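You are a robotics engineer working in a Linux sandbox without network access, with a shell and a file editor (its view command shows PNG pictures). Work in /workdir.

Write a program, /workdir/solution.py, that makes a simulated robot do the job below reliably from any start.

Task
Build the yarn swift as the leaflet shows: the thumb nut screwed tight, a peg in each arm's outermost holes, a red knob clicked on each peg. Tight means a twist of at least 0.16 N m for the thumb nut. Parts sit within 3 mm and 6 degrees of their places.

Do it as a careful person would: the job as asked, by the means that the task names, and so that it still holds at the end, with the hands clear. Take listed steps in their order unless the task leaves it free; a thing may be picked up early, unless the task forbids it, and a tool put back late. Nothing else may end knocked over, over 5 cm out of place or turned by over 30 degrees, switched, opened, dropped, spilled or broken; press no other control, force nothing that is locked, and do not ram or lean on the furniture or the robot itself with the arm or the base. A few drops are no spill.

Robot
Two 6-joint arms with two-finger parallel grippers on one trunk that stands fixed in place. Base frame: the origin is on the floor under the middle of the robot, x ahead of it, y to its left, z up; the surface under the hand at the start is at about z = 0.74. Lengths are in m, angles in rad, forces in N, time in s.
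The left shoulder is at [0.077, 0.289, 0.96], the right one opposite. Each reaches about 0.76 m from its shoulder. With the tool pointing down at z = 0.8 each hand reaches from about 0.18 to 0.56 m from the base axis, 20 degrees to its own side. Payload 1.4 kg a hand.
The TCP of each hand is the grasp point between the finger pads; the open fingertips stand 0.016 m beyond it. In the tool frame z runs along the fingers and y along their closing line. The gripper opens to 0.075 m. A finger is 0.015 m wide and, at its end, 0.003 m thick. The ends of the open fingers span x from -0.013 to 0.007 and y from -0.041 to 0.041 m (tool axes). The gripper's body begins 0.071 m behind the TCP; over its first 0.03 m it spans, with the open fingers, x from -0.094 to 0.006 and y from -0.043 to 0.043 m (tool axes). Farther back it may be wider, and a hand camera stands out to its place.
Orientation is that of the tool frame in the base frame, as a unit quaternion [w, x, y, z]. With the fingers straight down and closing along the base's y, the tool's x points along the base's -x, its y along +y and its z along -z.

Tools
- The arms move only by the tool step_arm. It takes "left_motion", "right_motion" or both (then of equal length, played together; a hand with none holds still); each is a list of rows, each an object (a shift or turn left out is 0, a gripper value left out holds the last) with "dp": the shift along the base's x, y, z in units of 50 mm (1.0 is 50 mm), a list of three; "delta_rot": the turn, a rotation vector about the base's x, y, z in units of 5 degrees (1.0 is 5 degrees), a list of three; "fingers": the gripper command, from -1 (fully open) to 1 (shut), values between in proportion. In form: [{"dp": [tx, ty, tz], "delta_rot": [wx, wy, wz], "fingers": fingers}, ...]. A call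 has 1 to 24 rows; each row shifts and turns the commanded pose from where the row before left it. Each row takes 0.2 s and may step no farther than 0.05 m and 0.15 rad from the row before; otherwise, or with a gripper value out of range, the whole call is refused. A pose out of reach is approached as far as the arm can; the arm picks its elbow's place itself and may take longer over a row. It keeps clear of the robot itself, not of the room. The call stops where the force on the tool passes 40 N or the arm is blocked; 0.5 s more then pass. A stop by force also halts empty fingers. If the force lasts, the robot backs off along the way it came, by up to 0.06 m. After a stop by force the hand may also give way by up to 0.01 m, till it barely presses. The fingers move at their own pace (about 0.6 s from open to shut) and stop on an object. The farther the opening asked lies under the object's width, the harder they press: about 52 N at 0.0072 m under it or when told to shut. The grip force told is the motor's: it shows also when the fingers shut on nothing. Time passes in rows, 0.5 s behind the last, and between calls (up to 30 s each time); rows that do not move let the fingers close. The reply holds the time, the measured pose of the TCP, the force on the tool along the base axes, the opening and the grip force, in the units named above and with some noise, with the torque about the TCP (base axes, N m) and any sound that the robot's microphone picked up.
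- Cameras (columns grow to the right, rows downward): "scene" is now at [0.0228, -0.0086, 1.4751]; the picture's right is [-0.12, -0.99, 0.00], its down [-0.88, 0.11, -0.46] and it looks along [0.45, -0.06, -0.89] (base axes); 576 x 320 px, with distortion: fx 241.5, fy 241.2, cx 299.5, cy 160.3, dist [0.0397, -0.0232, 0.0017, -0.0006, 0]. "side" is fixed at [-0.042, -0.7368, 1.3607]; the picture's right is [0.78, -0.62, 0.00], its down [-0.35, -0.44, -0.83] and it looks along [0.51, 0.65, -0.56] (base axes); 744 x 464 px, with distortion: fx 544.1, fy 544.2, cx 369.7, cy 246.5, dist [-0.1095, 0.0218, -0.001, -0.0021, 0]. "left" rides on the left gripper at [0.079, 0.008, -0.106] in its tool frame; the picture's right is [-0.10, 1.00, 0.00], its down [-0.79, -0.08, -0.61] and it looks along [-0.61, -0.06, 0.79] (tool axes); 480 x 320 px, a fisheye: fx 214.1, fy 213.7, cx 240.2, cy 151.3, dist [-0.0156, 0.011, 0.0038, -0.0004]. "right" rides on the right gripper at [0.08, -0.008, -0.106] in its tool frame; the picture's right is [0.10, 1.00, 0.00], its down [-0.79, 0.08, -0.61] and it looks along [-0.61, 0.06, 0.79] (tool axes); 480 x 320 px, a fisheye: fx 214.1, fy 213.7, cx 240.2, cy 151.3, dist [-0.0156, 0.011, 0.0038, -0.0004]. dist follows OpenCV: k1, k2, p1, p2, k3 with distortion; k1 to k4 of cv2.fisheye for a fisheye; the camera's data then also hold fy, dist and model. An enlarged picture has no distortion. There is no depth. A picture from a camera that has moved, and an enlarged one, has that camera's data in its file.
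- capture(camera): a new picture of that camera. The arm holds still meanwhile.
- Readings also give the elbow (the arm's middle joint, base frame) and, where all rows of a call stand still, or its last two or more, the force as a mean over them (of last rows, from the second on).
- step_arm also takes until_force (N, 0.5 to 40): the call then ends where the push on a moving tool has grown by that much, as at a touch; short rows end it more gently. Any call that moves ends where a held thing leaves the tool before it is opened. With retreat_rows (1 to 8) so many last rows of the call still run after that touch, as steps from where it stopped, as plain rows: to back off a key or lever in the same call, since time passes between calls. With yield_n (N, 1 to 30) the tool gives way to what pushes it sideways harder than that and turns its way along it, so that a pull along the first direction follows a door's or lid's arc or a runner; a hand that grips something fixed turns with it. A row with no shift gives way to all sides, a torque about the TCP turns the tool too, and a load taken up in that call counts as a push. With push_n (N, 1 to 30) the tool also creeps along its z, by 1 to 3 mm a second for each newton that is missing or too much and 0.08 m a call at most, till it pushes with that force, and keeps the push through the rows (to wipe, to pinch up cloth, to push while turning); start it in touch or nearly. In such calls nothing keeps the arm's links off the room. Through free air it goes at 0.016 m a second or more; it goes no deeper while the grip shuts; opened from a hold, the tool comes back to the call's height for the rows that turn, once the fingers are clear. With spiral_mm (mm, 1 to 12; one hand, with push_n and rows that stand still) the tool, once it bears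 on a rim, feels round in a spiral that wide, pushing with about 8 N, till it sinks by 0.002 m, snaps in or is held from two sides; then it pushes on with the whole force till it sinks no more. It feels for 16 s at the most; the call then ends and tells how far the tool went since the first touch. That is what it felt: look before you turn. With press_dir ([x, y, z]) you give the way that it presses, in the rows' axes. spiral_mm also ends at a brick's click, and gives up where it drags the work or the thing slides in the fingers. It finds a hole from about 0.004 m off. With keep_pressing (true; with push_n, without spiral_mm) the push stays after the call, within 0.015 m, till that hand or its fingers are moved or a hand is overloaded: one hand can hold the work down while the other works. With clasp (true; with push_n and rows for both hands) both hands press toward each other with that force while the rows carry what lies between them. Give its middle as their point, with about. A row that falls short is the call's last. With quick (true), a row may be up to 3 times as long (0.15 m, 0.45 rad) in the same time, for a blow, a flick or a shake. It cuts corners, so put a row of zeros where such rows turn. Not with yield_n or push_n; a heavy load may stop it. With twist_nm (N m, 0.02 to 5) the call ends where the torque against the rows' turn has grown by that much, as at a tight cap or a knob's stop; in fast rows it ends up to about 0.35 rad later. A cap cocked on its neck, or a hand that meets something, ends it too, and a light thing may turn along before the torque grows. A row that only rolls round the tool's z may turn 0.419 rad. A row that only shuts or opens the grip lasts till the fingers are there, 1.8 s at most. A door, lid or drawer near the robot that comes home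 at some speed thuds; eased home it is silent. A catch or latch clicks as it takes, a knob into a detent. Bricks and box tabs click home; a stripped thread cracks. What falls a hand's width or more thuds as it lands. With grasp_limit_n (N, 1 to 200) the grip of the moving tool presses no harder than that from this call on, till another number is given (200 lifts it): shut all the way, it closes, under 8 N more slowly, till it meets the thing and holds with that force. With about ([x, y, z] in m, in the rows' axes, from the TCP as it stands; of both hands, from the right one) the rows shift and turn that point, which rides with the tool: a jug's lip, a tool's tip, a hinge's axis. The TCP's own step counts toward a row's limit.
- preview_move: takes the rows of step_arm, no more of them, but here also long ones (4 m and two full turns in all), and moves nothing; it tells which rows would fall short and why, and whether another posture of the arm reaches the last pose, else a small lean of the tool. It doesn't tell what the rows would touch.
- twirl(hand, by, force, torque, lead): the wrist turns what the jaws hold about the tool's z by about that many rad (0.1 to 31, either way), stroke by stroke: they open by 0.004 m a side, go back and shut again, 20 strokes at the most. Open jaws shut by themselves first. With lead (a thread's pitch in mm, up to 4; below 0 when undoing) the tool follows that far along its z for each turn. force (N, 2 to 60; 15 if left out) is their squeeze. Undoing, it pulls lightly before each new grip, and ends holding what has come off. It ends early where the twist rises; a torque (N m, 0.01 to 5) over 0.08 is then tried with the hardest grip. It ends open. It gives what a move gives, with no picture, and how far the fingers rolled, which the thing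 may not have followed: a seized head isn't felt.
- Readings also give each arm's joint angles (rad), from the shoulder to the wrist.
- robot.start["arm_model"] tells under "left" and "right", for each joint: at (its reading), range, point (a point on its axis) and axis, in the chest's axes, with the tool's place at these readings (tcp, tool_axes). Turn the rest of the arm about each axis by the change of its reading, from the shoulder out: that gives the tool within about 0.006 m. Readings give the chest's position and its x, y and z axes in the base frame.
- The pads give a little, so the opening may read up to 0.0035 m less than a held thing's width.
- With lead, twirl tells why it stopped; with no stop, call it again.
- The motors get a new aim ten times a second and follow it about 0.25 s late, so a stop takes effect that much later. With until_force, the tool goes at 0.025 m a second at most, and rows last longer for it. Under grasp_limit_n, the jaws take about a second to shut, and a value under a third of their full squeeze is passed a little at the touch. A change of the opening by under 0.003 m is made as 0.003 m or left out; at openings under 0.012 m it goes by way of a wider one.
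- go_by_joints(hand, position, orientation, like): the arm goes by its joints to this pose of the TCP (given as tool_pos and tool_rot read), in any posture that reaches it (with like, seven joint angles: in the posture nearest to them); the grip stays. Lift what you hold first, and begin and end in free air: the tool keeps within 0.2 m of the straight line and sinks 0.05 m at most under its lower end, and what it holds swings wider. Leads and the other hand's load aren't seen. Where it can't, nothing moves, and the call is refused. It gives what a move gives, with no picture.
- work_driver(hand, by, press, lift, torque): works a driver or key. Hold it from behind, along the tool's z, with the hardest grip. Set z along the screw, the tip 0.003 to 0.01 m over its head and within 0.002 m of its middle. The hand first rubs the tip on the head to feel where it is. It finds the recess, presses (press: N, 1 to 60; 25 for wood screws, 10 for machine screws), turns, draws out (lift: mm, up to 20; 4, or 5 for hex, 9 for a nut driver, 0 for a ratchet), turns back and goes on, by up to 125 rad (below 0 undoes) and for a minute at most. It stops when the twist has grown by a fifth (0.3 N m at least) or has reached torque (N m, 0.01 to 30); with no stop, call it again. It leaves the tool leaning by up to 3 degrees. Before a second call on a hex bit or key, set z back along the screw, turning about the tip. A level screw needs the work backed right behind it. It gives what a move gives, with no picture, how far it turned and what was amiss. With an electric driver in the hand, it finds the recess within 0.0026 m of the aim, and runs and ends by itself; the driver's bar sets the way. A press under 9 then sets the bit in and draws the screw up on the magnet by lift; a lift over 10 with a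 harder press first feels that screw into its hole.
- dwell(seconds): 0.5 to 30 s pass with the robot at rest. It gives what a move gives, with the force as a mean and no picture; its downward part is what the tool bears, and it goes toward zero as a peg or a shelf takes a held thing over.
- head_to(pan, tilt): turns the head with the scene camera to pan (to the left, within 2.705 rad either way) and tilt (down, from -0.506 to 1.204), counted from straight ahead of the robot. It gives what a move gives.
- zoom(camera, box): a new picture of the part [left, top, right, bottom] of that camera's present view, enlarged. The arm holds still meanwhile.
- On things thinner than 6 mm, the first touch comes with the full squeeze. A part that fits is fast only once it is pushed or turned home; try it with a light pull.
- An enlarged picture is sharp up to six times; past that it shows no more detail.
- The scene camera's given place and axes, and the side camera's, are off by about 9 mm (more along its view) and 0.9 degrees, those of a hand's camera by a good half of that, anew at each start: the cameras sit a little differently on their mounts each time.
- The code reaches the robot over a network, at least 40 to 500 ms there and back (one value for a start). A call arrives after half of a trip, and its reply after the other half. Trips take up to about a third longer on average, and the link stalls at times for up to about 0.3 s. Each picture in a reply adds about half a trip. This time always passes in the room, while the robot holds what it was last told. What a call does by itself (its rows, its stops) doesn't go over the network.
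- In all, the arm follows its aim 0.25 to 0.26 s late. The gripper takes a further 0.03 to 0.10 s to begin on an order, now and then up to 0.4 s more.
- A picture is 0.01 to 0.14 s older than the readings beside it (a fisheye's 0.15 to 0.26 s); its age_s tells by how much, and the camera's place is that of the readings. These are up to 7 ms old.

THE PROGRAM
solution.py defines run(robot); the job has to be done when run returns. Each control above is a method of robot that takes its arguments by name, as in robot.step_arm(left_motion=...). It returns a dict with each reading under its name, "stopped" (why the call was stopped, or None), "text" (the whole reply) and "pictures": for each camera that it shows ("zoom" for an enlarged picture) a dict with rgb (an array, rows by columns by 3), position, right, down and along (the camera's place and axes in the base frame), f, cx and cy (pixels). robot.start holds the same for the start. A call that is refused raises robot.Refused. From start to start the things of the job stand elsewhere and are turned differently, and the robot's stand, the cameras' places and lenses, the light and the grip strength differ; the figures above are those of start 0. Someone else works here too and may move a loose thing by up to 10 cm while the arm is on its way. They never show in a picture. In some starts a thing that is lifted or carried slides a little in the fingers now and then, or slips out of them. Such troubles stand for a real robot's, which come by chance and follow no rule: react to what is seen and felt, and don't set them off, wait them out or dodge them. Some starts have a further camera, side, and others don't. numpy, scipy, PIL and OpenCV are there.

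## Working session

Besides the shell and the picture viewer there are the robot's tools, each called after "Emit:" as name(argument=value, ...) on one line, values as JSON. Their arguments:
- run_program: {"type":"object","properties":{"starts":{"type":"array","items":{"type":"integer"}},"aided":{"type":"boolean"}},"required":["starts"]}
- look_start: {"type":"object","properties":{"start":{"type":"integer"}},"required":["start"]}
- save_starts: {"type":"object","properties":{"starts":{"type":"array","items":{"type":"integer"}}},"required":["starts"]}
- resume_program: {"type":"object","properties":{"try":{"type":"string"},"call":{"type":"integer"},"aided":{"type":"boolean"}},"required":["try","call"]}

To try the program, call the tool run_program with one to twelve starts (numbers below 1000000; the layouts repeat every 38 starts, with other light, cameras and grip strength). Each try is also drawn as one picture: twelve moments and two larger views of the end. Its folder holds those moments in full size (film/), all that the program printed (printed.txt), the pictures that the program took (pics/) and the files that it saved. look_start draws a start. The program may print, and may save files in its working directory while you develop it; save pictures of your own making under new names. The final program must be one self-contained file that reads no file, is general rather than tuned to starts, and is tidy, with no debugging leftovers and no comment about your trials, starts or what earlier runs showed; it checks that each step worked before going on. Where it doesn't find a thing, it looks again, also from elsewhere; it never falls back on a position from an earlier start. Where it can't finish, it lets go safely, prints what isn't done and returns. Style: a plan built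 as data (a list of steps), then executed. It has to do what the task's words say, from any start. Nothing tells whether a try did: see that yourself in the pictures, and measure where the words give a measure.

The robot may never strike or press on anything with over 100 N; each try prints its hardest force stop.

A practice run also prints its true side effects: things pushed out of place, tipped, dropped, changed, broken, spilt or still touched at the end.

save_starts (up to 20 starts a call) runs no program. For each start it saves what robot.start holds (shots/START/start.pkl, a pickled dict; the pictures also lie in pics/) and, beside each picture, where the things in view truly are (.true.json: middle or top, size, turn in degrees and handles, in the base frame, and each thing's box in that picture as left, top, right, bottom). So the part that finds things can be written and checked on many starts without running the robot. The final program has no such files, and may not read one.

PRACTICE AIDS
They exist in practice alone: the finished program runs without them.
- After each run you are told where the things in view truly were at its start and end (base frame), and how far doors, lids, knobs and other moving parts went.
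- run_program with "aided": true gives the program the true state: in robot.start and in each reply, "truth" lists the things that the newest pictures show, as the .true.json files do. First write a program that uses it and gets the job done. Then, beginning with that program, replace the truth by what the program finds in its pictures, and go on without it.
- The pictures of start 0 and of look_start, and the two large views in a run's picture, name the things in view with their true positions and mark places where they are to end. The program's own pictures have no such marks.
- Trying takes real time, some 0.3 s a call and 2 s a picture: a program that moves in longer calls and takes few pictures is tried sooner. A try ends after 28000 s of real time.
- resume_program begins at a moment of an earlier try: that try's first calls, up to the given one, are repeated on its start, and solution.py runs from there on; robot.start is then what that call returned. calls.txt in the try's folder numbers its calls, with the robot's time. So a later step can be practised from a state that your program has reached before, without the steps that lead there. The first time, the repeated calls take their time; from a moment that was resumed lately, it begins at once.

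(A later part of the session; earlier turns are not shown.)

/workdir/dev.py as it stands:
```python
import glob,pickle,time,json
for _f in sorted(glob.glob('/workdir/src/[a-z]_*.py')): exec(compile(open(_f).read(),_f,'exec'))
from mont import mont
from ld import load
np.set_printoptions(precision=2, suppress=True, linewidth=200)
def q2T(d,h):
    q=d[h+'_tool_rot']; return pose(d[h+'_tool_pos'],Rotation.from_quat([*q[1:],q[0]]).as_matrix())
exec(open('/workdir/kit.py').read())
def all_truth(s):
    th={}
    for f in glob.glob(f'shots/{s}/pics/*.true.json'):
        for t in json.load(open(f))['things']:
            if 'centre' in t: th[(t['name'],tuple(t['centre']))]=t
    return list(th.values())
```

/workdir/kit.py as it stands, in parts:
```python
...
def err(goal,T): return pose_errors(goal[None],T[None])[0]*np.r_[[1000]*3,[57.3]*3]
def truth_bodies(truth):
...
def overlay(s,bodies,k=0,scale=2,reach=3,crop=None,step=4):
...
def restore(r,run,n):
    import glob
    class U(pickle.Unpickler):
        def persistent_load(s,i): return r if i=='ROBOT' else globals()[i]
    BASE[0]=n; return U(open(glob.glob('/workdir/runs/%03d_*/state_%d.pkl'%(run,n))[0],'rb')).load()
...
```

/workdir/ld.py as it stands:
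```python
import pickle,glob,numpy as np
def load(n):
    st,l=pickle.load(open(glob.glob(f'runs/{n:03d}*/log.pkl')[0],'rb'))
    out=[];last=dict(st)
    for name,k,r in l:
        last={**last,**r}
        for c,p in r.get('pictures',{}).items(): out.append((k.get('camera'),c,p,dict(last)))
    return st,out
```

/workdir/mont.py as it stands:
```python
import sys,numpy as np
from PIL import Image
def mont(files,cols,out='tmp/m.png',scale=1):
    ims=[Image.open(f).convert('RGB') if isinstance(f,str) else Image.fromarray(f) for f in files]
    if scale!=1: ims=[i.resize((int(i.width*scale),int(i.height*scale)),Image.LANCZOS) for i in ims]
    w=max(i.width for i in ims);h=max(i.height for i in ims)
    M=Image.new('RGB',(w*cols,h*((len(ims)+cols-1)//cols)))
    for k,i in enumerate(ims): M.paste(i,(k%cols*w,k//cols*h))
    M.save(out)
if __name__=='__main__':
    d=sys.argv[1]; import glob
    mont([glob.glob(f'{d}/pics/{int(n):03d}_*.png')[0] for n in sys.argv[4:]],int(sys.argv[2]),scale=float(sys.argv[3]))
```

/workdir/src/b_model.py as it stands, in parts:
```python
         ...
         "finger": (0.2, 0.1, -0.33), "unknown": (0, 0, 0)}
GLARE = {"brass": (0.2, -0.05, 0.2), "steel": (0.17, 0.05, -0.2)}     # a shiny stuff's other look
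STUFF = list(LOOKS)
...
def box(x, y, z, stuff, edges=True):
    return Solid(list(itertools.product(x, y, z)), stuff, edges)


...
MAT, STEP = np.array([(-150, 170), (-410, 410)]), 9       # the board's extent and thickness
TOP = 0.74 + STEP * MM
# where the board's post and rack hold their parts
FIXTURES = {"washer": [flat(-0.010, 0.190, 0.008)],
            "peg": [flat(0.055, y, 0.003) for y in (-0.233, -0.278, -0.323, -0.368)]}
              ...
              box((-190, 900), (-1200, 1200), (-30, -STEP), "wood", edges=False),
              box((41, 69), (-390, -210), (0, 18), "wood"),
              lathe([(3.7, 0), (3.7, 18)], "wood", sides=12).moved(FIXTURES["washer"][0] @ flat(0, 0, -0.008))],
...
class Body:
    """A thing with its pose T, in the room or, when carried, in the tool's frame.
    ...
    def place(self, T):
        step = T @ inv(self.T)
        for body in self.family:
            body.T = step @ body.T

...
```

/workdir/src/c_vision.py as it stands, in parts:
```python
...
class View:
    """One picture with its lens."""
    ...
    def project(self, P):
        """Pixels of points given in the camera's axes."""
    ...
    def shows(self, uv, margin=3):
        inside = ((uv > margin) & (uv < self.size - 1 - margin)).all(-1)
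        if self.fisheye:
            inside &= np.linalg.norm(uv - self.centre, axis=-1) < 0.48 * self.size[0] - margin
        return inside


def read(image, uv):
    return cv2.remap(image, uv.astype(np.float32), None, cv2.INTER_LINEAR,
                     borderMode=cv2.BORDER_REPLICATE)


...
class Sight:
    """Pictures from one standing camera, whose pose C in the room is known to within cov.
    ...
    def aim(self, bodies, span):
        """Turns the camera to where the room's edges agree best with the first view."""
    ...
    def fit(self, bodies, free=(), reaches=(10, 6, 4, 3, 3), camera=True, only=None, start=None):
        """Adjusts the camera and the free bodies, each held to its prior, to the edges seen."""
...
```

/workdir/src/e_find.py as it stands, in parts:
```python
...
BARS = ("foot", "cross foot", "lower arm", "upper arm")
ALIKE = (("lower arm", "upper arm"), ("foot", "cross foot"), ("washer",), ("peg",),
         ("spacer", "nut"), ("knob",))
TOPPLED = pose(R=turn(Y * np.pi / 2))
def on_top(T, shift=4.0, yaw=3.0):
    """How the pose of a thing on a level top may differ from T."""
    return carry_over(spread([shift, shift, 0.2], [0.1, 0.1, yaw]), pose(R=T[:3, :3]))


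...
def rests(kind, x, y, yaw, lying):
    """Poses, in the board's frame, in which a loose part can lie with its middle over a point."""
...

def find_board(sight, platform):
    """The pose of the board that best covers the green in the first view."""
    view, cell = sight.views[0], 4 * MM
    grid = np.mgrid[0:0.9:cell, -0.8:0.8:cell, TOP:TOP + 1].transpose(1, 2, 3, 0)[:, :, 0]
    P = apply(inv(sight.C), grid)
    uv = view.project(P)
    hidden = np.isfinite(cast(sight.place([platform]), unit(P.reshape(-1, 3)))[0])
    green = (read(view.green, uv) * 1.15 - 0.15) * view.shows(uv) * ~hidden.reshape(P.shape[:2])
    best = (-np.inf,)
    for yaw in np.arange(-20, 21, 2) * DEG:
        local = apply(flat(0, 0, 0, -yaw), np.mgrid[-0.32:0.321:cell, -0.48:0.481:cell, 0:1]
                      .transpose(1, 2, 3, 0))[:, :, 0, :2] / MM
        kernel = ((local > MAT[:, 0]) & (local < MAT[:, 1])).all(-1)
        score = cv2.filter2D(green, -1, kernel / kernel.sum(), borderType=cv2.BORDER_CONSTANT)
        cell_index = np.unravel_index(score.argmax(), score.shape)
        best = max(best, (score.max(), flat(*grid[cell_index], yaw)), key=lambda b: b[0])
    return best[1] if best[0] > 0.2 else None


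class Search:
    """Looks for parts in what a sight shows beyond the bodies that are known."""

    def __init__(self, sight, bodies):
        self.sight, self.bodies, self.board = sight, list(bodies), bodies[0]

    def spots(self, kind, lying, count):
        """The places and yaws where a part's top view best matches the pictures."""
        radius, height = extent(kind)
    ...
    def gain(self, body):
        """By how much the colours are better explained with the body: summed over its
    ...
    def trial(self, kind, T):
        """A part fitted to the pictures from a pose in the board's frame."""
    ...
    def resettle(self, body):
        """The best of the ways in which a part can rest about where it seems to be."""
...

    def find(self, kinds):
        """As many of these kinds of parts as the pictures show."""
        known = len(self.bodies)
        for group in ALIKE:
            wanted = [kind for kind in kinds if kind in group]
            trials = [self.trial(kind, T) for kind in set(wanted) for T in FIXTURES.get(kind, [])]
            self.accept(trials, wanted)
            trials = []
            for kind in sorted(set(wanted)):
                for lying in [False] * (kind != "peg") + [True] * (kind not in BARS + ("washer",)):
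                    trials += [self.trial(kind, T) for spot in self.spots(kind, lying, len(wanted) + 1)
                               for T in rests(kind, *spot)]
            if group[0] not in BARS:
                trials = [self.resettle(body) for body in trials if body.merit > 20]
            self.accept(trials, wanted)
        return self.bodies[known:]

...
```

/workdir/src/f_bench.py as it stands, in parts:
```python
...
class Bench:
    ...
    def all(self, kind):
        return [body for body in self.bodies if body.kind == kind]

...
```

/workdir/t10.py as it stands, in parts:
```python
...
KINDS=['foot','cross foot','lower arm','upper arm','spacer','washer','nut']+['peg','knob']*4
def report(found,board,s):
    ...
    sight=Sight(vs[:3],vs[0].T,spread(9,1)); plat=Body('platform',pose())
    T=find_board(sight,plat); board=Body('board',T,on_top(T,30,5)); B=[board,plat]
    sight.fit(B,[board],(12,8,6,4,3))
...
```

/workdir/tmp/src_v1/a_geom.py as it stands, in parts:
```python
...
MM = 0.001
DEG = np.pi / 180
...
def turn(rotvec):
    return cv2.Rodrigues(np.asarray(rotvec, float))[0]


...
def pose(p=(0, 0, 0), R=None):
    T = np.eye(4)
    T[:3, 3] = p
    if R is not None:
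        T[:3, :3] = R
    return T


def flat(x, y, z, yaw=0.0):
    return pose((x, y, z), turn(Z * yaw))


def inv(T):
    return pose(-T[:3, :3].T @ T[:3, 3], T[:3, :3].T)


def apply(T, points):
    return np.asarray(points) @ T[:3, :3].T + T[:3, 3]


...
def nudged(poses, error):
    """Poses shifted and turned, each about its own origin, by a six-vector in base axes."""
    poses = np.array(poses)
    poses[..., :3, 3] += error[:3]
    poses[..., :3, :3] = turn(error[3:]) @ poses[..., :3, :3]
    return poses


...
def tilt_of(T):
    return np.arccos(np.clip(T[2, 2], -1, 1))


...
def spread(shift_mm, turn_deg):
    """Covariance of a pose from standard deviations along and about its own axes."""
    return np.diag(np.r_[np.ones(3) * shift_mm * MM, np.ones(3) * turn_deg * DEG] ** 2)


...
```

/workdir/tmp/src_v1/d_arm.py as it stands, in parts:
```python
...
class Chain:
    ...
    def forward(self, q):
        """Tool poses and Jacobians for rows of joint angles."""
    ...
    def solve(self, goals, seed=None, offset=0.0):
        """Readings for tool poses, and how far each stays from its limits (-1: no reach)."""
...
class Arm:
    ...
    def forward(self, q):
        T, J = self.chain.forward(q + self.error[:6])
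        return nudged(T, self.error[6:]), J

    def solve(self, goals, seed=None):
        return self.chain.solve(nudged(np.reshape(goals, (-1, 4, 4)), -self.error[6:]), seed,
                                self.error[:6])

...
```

View /workdir/tmp/m.png

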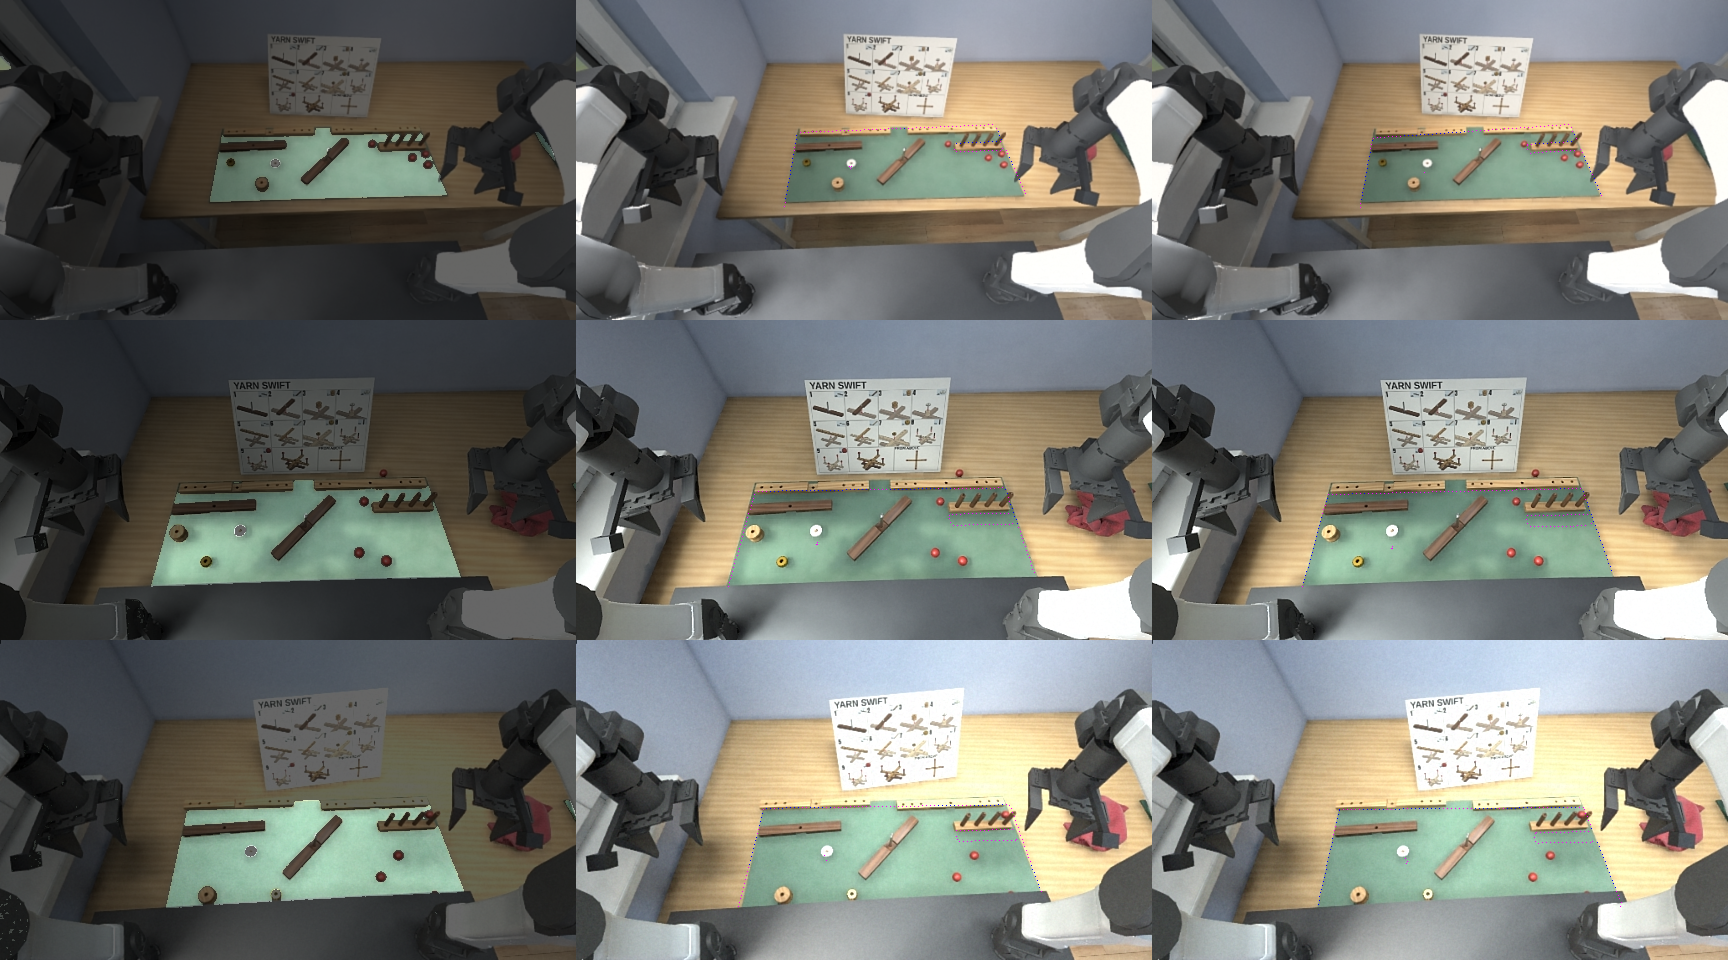

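```bash
cd /workdir; python3 - <<'E'
p='/workdir/src/e_find.py'; s=open(p).read()
a=s.index('def find_board'); b=s.index('class Search')
s=s[:a]+'''def find_board(sight):
    """The pose of the board that best covers the green in the first view."""
    view, cell = sight.views[0], 4 * MM
    grid = np.mgrid[0:0.9:cell, -0.8:0.8:cell, TOP:TOP + 1].transpose(1, 2, 3, 0)[:, :, 0]
    uv = view.project(apply(inv(sight.C), grid))
    green = (read(view.green, uv) - 0.02) * view.shows(uv)
    plan = np.mgrid[-0.32:0.321:cell, -0.48:0.481:cell, 0:1].transpose(1, 2, 3, 0)[:, :, 0]
    best = (0.2, None)
    for yaw in np.arange(-20, 21) * DEG:
        xy = (plan @ turn(Z * yaw))[..., :2] / MM
        on_mat, on_rack = (((xy > part[:, 0]) & (xy < part[:, 1])).all(-1) for part in (MAT, RACK))
        score = cv2.filter2D(green, -1, (on_mat - 2.0 * on_rack) / on_mat.sum(),
                             borderType=cv2.BORDER_CONSTANT)
        if score.max() > best[0]:
            best = (score.max(), flat(*grid[np.unravel_index(score.argmax(), score.shape)], yaw))
    return best[1]


'''+s[b:]
open(p,'w').write(s)
p='/workdir/src/b_model.py'; s=open(p).read()
s=s.replace('box((41, 69), (-390, -210), (0, 18), "wood")','box(*RACK, (0, 18), "wood")').replace("TOP = 0.74","RACK = np.array([(41, 69), (-390, -210)])\nTOP = 0.74")
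open(p,'w').write(s)
p='/workdir/t10.py'; s=open(p).read()
a=s.index("    T=find_board")
s=s[:a]+'''    T=find_board(sight); board=Body('board',T,on_top(T,15,2)); B=[board,plat,Body('leaflet',board.T)]; print(err(T,truth_bodies(all_truth(s))[0].T))
    bars=Search(sight,B).find(BARS)
    for b in bars: b.cov=on_top(b.T,15,2)
    sight.fit(B+bars,[board]+bars,(8,6,4,3,3)); B[2].T=board.T
    found=bars+Search(sight,B+bars).find(KINDS[4:]); report(found,board,s); print('  ',round(time.time()-t,1),'s',board.support)
'''
open(p,'w').write(s)
E
python3 t10.py 0 0 3 6 7 8 19| cut -c1-250
```

```text
[ 3. -4.  0.  0.  0.  1.]
0 board [ 3.4 -2.1  0.3] 15 ['up 0.3', 'lo 0.7', 'cr 0.6', 'fo 0.8', 'wa 1.3', 'pe 0.6', 'pe 0.7', 'pe 0.8', 'pe 1.0', 'nu 1.0', 'sp 6.2 dt-14 WRONG', 'kn 1.1', 'kn 0.9 dt3', 'kn 0.9', 'kn 1.2']
   8.0 s 0.8031088082901554
[3. 6. 0. 0. 0. 0.]
3 board [ 6.7 -0.5 -0.5] 15 ['lo 0.4', 'up 0.5', 'cr 0.3', 'fo 0.6', 'wa 0.9', 'pe 0.8', 'pe 0.7', 'pe 0.7', 'pe 0.9', 'sp 0.8', 'nu 0.8', 'kn 0.5', 'kn 0.7', 'kn 0.6', 'kn 0.6']
   7.5 s 0.7771739130434783
[-15.  16.   0.   0.   0.   1.]
6 board [-11.4  15.3   0.9] 14 ['lo 0.0', 'up 0.1', 'cr 0.1', 'fo 0.2', 'wa 0.9', 'pe 0.5', 'pe 0.6', 'pe 0.6', 'pe 0.6', 'sp 0.5', 'kn 0.4', 'kn 0.2', 'kn 0.1', 'kn 0.2']
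   7.7 s 0.8053097345132744
[-7. -6.  0.  0.  0.  0.]
7 board [-2.9 -5.9 -1.2] 15 ['up 0.3', 'lo 0.6', 'cr 0.6', 'fo 0.5', 'wa 1.2', 'pe 0.8', 'pe 0.7', 'pe 0.7', 'pe 0.7', 'sp 0.6', 'nu 0.7', 'kn 0.2', 'kn 0.2', 'kn 0.5', 'kn 1.3']
   7.8 s 0.7785714285714286
[-9. 10.  0.  0.  0.  0.]
8 board [-7.7  5.6  0. ] 15 ['lo 0.1', 'up 0.1', 'cr 0.1', 'fo 0.2', 'wa 1.3', 'pe 0.6', 'pe 0.9', 'pe 0.6', 'pe 1.0', 'nu 0.9', 'sp 0.8', 'kn 0.2', 'kn 0.1', 'kn 0.2', 'kn 0.3']
   7.9 s 0.8358778625954199
[-3. 20.  0.  0.  0.  0.]
19 board [-1.5 11.8  0.3] 12 ['lo 0.1', 'cr 0.5', 'fo 0.3', 'wa 0.8', 'pe 0.5', 'pe 0.5', 'pe 0.5', 'pe 0.7', 'sp 0.2', 'kn 0.3', 'kn 0.7', 'kn 0.3']
   7.5 s 0.6826568265682657
```

```bash
cd /workdir; python3 t10.py 1 19 6| grep -E "arm|nut|board" | cut -c1-250; python3 - <<'E'
exec(open('dev.py').read())
st,l=pickle.load(open(f'runs/026_start19/log.pkl','rb'))
vs=[View(list(r['pictures'].values())[0]) for n,k,r in l if n in('capture','zoom')]
v=vs[2]
for uv in ((200,55),(300,52),(300,20),(60,90),(150,66),(150,72)): print(uv,v.smooth[uv[1],uv[0]],v.tones[uv[1],uv[0]])
mont([np.uint8(vs[2].rgb[:140,60:440]),np.uint8(vs[1].rgb[180:320,100:480])],1,scale=3)
E
```

```text
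    * lower arm [163. 232.   0.] 0 tot 1617 mean 0.12 sup 0.79/127 merit 1759
      upper arm [ 70. 326.  -0.] 0 tot 2273 mean 0.16 sup 0.46/171 merit 1719
      upper arm [163. 232.   0.] 0 tot 1585 mean 0.12 sup 0.76/129 merit 1679
      lower arm [ 70. 326.  -0.] 0 tot 2237 mean 0.15 sup 0.39/171 merit 1534
      upper arm [ 47. -50.  -0.] 0 tot 1641 mean 0.14 sup 0.36/305 merit 1084
      lower arm [ 47. -50.  -0.] 0 tot 1648 mean 0.14 sup 0.35/309 merit 1065
      nut [-127.  302.    0.] 0 tot 197 mean 0.20 sup 0.33/30 merit 124
      nut [143. -50.   0.] 0 tot 116 mean 0.17 sup 0.40/40 merit 81
      nut [144. -48.   0.] 0 tot 106 mean 0.15 sup 0.29/34 merit 63
      nut [ 145. -209.   -0.] 0 tot 107 mean 0.14 sup 0.25/20 merit 59
      nut [136. -64.  -0.] 0 tot 88 mean 0.13 sup 0.24/41 merit 48
      nut [ 137. -250.    0.] 0 tot 103 mean 0.13 sup 0.17/24 merit 48
19 board [-1.5 11.8  0.3] 12 ['lo 0.1', 'cr 0.5', 'fo 0.3', 'wa 0.8', 'pe 0.5', 'pe 0.5', 'pe 0.5', 'pe 0.7', 'sp 0.2', 'kn 0.3', 'kn 0.7', 'kn 0.3']
    * lower arm [144. 216.   0.] 0 tot 3920 mean 0.28 sup 0.79/132 merit 4265
      upper arm [144. 216.   0.] 0 tot 3849 mean 0.28 sup 0.75/132 merit 4042
    * upper arm [ 142. -217.    0.] 0 tot 3084 mean 0.24 sup 0.87/142 merit 3597
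      lower arm [ 142. -217.    0.] 0 tot 3023 mean 0.24 sup 0.77/147 merit 3230
      upper arm [ 40. -39.   0.] 0 tot 2085 mean 0.18 sup 0.50/329 merit 1671
      lower arm [ 40. -39.   0.] 0 tot 2075 mean 0.18 sup 0.48/329 merit 1626
      nut [-161.  134.   -9.] 0 tot 50 mean 0.06 sup 0.50/28 merit 40
      nut [-183. -238.   -9.] 0 tot 61 mean 0.07 sup 0.00/21 merit 18
      nut [-179.  283.   -9.] 0 tot 19 mean 0.02 sup 0.55/11 merit 16
6 board [-11.4  15.3   0.9] 14 ['lo 0.0', 'up 0.1', 'cr 0.1', 'fo 0.2', 'wa 0.9', 'pe 0.5', 'pe 0.6', 'pe 0.6', 'pe 0.6', 'sp 0.5', 'kn 0.4', 'kn 0.2', 'kn 0.1', 'kn 0.2']
(200, 55) [253.31 253.77 214.1 ] [ 0.22 -0.02  0.14]
(300, 52) [254.82 254.49 226.27] [0.22 0.01 0.15]
(300, 20) [254.83 254.93 206.71] [ 0.22 -0.05  0.14]
(60, 90) [168.89 218.45 188.79] [-0.02 -0.01  0.04]
(150, 66) [254.06 254.64 196.91] [ 0.22 -0.08  0.13]
(150, 72) [135.44 114.93  74.97] [ 0.37 -0.17 -0.2 ]
```

View /workdir/tmp/m.png

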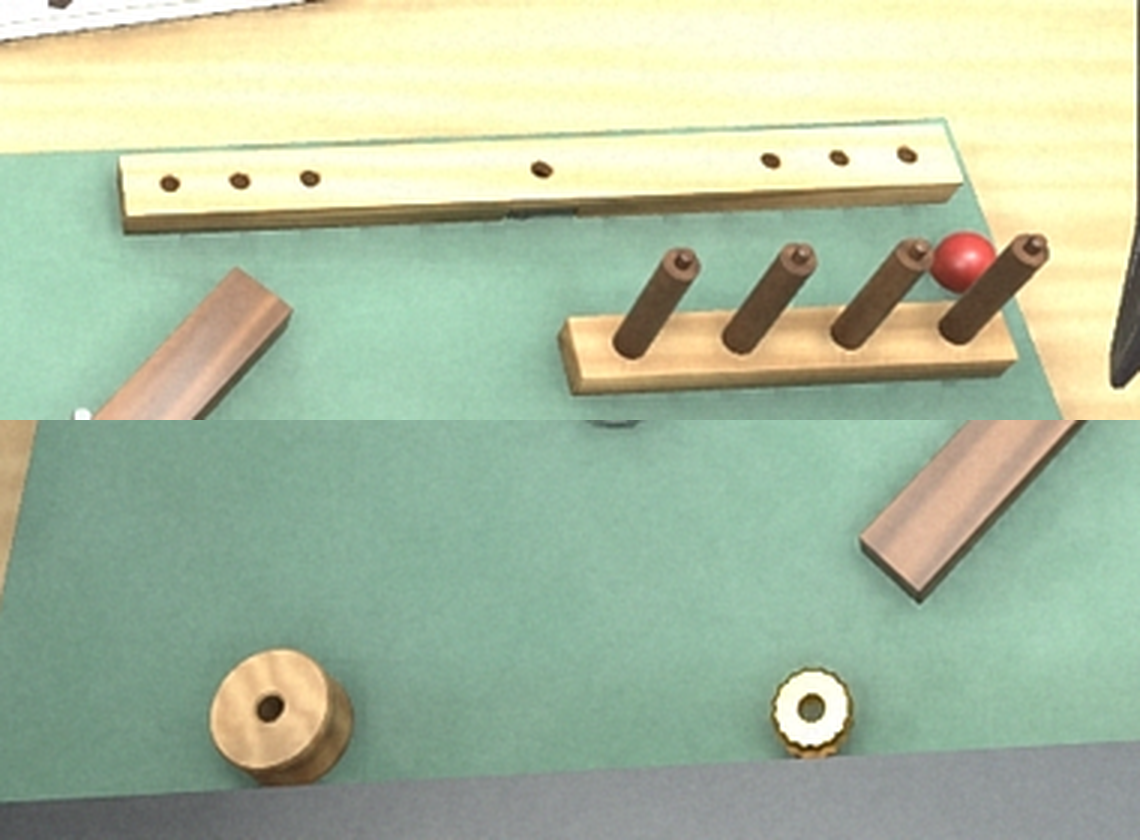

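```bash
cd /workdir; python3 - <<'E'
p='/workdir/src/e_find.py'; s=open(p).read()
a=s.index('    def find(self, kinds)')
s=s[:a]+'''    def find(self, kinds, sure=0.55):
        """As many of these kinds of parts as the pictures show with that much support."""
        known = len(self.bodies)
        for group in ALIKE:
            wanted = [kind for kind in kinds if kind in group]
            self.accept([self.trial(kind, T) for kind in set(wanted)
                         for T in FIXTURES.get(kind, [])], wanted, sure)
            while wanted and self.accept(self.trials(wanted), wanted, sure):
                pass
        return self.bodies[known:]

    def trials(self, wanted):
        found = []
        for kind in sorted(set(wanted)):
            for lying in [False] * (kind != "peg") + [True] * (kind not in BARS + ("washer",)):
                found += [self.trial(kind, T) for spot in self.spots(kind, lying, len(wanted) + 2)
                          for T in rests(kind, *spot)]
        return [b if b.kind in BARS else self.resettle(b) for b in found if b.merit > 15]

    def accept(self, trials, wanted, sure):
        count = len(wanted)
        for body in sorted(trials, key=lambda b: -b.merit):
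            ok = body.kind in wanted and body.support > sure and self.gain(body)[0] > max(0.7 * body.total, 15)
            if DEBUG: print('   ', '*' if ok else ' ', body.kind, np.round((inv(self.board.T) @ body.T)[:3, 3] * 1000), round(tilt_of(body.T) / DEG), 'tot %.0f mean %.2f sup %.2f/%d merit %.0f' % (body.total, body.mean, body.support, body.seen, body.merit))
            if ok:
                wanted.remove(body.kind)
                self.bodies.append(body)
        return len(wanted) < count
DEBUG=0
'''
s=s.replace('''ALIKE = (("lower arm", "upper arm"), ("foot", "cross foot"), ("washer",), ("peg",),
         ("spacer", "nut"), ("knob",))''','''ALIKE = (BARS, ("washer",), ("peg",), ("knob",), ("spacer", "nut"))''')
open(p,'w').write(s)
p='/workdir/src/b_model.py'; s=open(p).read()
s=s.replace('''GLARE = {"brass": (0.2, -0.05, 0.2), "steel": (0.17, 0.05, -0.2)}     # a shiny stuff's other look''','''GLARE = {"wood": (0.23, -0.04, 0.14), "dark": (0.33, -0.01, 0.0),      # a second look, by the light
         "brass": (0.2, -0.05, 0.2), "steel": (0.17, 0.05, -0.2)}''')
open(p,'w').write(s)
E
python3 t10.py 0 0 3 6 7 8 19| cut -c1-250;  python3 t10.py 1 19 6| grep -E "nut|board" | cut -c1-250; 
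```

```text
[ 3. -4.  0.  0.  0.  1.]
0 board [ 3.4 -2.1  0.3] 15 ['up 0.3', 'lo 0.7', 'cr 0.7', 'fo 0.9', 'wa 1.3', 'pe 0.6', 'pe 0.7', 'pe 0.8', 'pe 1.0', 'kn 1.1', 'kn 0.9 dt3', 'kn 0.8', 'kn 1.2', 'nu 1.0', 'sp 2.7']
   8.1 s 0.8186528497409327
[3. 6. 0. 0. 0. 0.]
3 board [ 6.9 -0.4 -0.5] 15 ['cr 0.6', 'up 0.5', 'lo 0.4', 'fo 0.7', 'wa 0.9', 'pe 0.8', 'pe 0.7', 'pe 0.7', 'pe 1.0', 'kn 0.5', 'kn 0.7', 'kn 0.6', 'kn 0.6', 'sp 0.8', 'nu 0.8']
   8.3 s 0.7989130434782609
[-15.  16.   0.   0.   0.   1.]
6 board [-11.3  15.3   0.9] 14 ['lo 0.1', 'cr 0.1', 'up 0.1', 'fo 0.2', 'wa 0.9', 'pe 0.5', 'pe 0.6', 'pe 0.6', 'pe 0.6', 'kn 0.5', 'kn 0.3', 'kn 0.2', 'kn 0.2', 'sp 0.3']
   8.9 s 0.8008849557522124
[-7. -6.  0.  0.  0.  0.]
7 board [-3.  -5.6 -1.2] 15 ['up 0.2', 'cr 0.4', 'lo 0.3', 'fo 0.3', 'wa 1.2', 'pe 0.9', 'pe 0.8', 'pe 0.8', 'pe 0.8', 'kn 0.2', 'kn 0.2', 'kn 0.4', 'kn 1.0', 'sp 0.5', 'nu 0.8']
   8.2 s 0.8385964912280702
[-9. 10.  0.  0.  0.  0.]
8 board [-7.6  5.6  0. ] 15 ['lo 0.1', 'cr 0.2', 'up 0.0', 'fo 0.2', 'wa 1.3', 'pe 0.6', 'pe 1.0', 'pe 0.6', 'pe 0.9', 'kn 0.4', 'kn 0.0', 'kn 0.2', 'kn 0.3', 'sp 0.9', 'nu 1.0']
   8.6 s 0.8473282442748091
[-3. 20.  0.  0.  0.  0.]
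19 board [-2.1 12.3  0.3] 12 ['cr 1.3', 'fo 0.3', 'lo 0.5', 'wa 1.0', 'pe 0.5', 'pe 0.5', 'pe 0.5', 'pe 0.6', 'kn 0.5', 'kn 0.6', 'kn 0.6', 'sp 0.3']
   12.1 s 0.6715867158671587
      nut [-127.  302.    0.] 0 tot 197 mean 0.20 sup 0.41/29 merit 141
      nut [145. -48.  -0.] 0 tot 102 mean 0.15 sup 0.46/37 merit 77
      nut [141. -57.  14.] 90 tot 108 mean 0.19 sup 0.48/31 merit 64
      nut [ 146. -209.   -0.] 0 tot 107 mean 0.14 sup 0.25/20 merit 59
      nut [137. -84.  -0.] 0 tot 106 mean 0.15 sup 0.18/44 merit 51
      nut [137. -64.  -0.] 0 tot 91 mean 0.13 sup 0.26/42 merit 51
      nut [ 137. -250.    0.] 0 tot 102 mean 0.13 sup 0.17/24 merit 48
      nut [ 124. -190.   14.] 90 tot 103 mean 0.14 sup 0.29/21 merit 45
      nut [145. -48.  -0.] 0 tot 102 mean 0.15 sup 0.46/37 merit 77
      nut [141. -57.  14.] 90 tot 108 mean 0.19 sup 0.48/31 merit 64
      nut [ 146. -209.   -0.] 0 tot 107 mean 0.14 sup 0.25/20 merit 59
      nut [137. -84.  -0.] 0 tot 106 mean 0.15 sup 0.18/44 merit 51
      nut [137. -64.  -0.] 0 tot 91 mean 0.13 sup 0.26/42 merit 51
      nut [ 137. -250.    0.] 0 tot 102 mean 0.13 sup 0.17/24 merit 48
19 board [-2.1 12.3  0.3] 12 ['cr 1.3', 'fo 0.3', 'lo 0.5', 'wa 1.0', 'pe 0.5', 'pe 0.5', 'pe 0.5', 'pe 0.6', 'kn 0.5', 'kn 0.6', 'kn 0.6', 'sp 0.3']
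      nut [-162.  128.    5.] 90 tot 53 mean 0.07 sup 0.52/23 merit 33
6 board [-11.3  15.3   0.9] 14 ['lo 0.1', 'cr 0.1', 'up 0.1', 'fo 0.2', 'wa 0.9', 'pe 0.5', 'pe 0.6', 'pe 0.6', 'pe 0.6', 'kn 0.5', 'kn 0.3', 'kn 0.2', 'kn 0.2', 'sp 0.3']
```

```bash
cd /workdir; python3 t10.py 1 19 | grep -E "arm|foot" | cut -c1-250 | head -40 | awk 'NR<=4 || /-2[0-9][0-9]\./'; cat > t11.py <<'E'
exec(open('dev.py').read())
ims=[]
for s in (19,7):
    st,l=pickle.load(open(f'runs/026_start{s}/log.pkl','rb')); t=time.time()
    vs=[View(list(r['pictures'].values())[0]) for n,k,r in l if n in('capture','zoom')]
    sight=Sight(vs[:3],vs[0].T,spread(9,1)); plat=Body('platform',pose()); plat.solids=[box((-80, 157), (-432, 432), (805, 865), "finger")]
    B=truth_bodies(all_truth(s))+[plat]
    ims+=[overlay(sight,B,0,1),overlay(sight,B,1,1)]; sight.aim(B,2*DEG); sight.fit(B[:-1]); ims+=[overlay(sight,B,1,1)]
mont(ims,3)
E
python3 t11.py
```

```text
    * cross foot [ 72. 271.  -0.] 0 tot 3143 mean 0.33 sup 0.84/135 merit 3597
      foot [ 72. 271.   0.] 0 tot 2810 mean 0.31 sup 0.68/151 merit 2741
      upper arm [ 138. -217.   -0.] 0 tot 2567 mean 0.19 sup 0.53/195 merit 2139
      cross foot [-1. -2. -0.] 0 tot 2325 mean 0.28 sup 0.60/217 merit 2101
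      lower arm [ 138. -217.   -0.] 0 tot 2534 mean 0.19 sup 0.52/194 merit 2079
      cross foot [ 138. -258.    0.] 0 tot 1153 mean 0.12 sup 0.39/110 merit 797
      foot [ 138. -258.    0.] 0 tot 1080 mean 0.12 sup 0.41/122 merit 766
      upper arm [ 138. -217.   -0.] 0 tot 2567 mean 0.19 sup 0.53/195 merit 2139
      upper arm [ 165. -214.    0.] 0 tot 1177 mean 0.10 sup 0.15/123 merit 525
```

View /workdir/tmp/m.png

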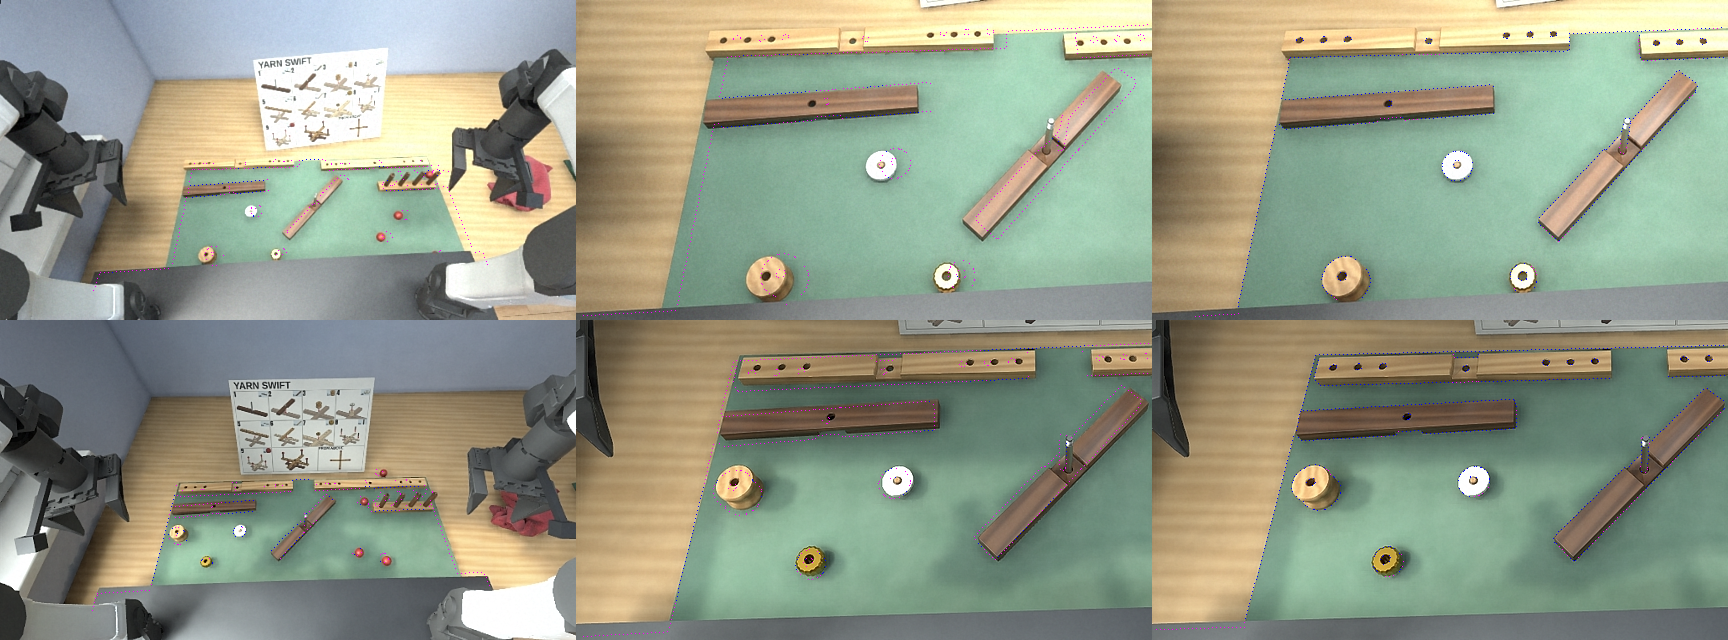

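```bash
cd /workdir
cat > t12.py <<'E'
exec(open('dev.py').read())
import io
rows=[]
for run,src,call,hand in ((22,21,298,'left'),(25,23,338,'right')):
    st,l=pickle.load(open(f'runs/{run:03d}_start15/log.pkl','rb'))
    b=restore(None,src,call); arm=b.arms[hand]; T=arm.chain.forward(arm.aim)[0][0]; q=arm.q
    for n,k,r in l:
        if n!='step_arm' or hand+'_motion' not in k: continue
        for row in k[hand+'_motion']: T=nudged(T,np.r_[np.array(row['dp'])*.05,np.array(row['delta_rot'])*5*DEG])
        q=arm.chain.solve(q2T(r,hand),q)[0][0]; aim=arm.chain.solve(T,q)[0][0]; J=arm.chain.forward(q)[1][0]
        rows.append(np.r_[aim-q,-J.T@np.r_[r[hand+'_force'],r[hand+'_torque']]])
R=np.array(rows)
for j in range(6):
    p=np.polyfit(R[:,j],R[:,6+j],1); print(j+1,p,np.corrcoef(R[:,j],R[:,6+j])[0,1].round(3),R[:,j].min().round(3),R[:,j].max().round(3))
print(arm.chain.low,arm.chain.high); T,J=arm.chain.forward(q); print(T[0][:3,:3].T@J[0][3:,5],T[0][:3,:3].T@J[0][:3,5])
print([k for k in l[-1][2]])
E
python3 t12.py
```

```text
1 [35.49 -0.17] 0.505 -0.009 0.01
2 [73.57  0.24] 0.908 -0.036 0.101
3 [76.21  0.16] 0.934 -0.026 0.059
4 [ 6.99 -0.12] 0.497 -0.2 0.034
5 [8.3  0.02] 0.899 -0.095 0.05
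6 [ 6.85 -0.02] 0.948 -0.083 0.017
[-2.58 -1.54  0.34 -1.54  0.03 -2.06] [3.02 2.06 3.05 1.54 3.11 2.06]
[-0. -0.  1.] [-0.    0.04  0.  ]
['stopped', 'text', 'time_s', 'left_tool_pos', 'left_tool_rot', 'left_force', 'left_mean force', 'left_torque', 'left_opening', 'left_gripper_force', 'left_joint angles', 'left_elbow', 'right_tool_pos', 'right_tool_rot', 'right_force', 'right_mean force', 'right_torque', 'right_opening', 'right_gripper_force', 'right_joint angles', 'right_elbow', "right joints allow a turn about the tool's z of", 'chest position', 'chest axes', 'head pan, tilt', 'heard', 'truth', 'pictures']
```

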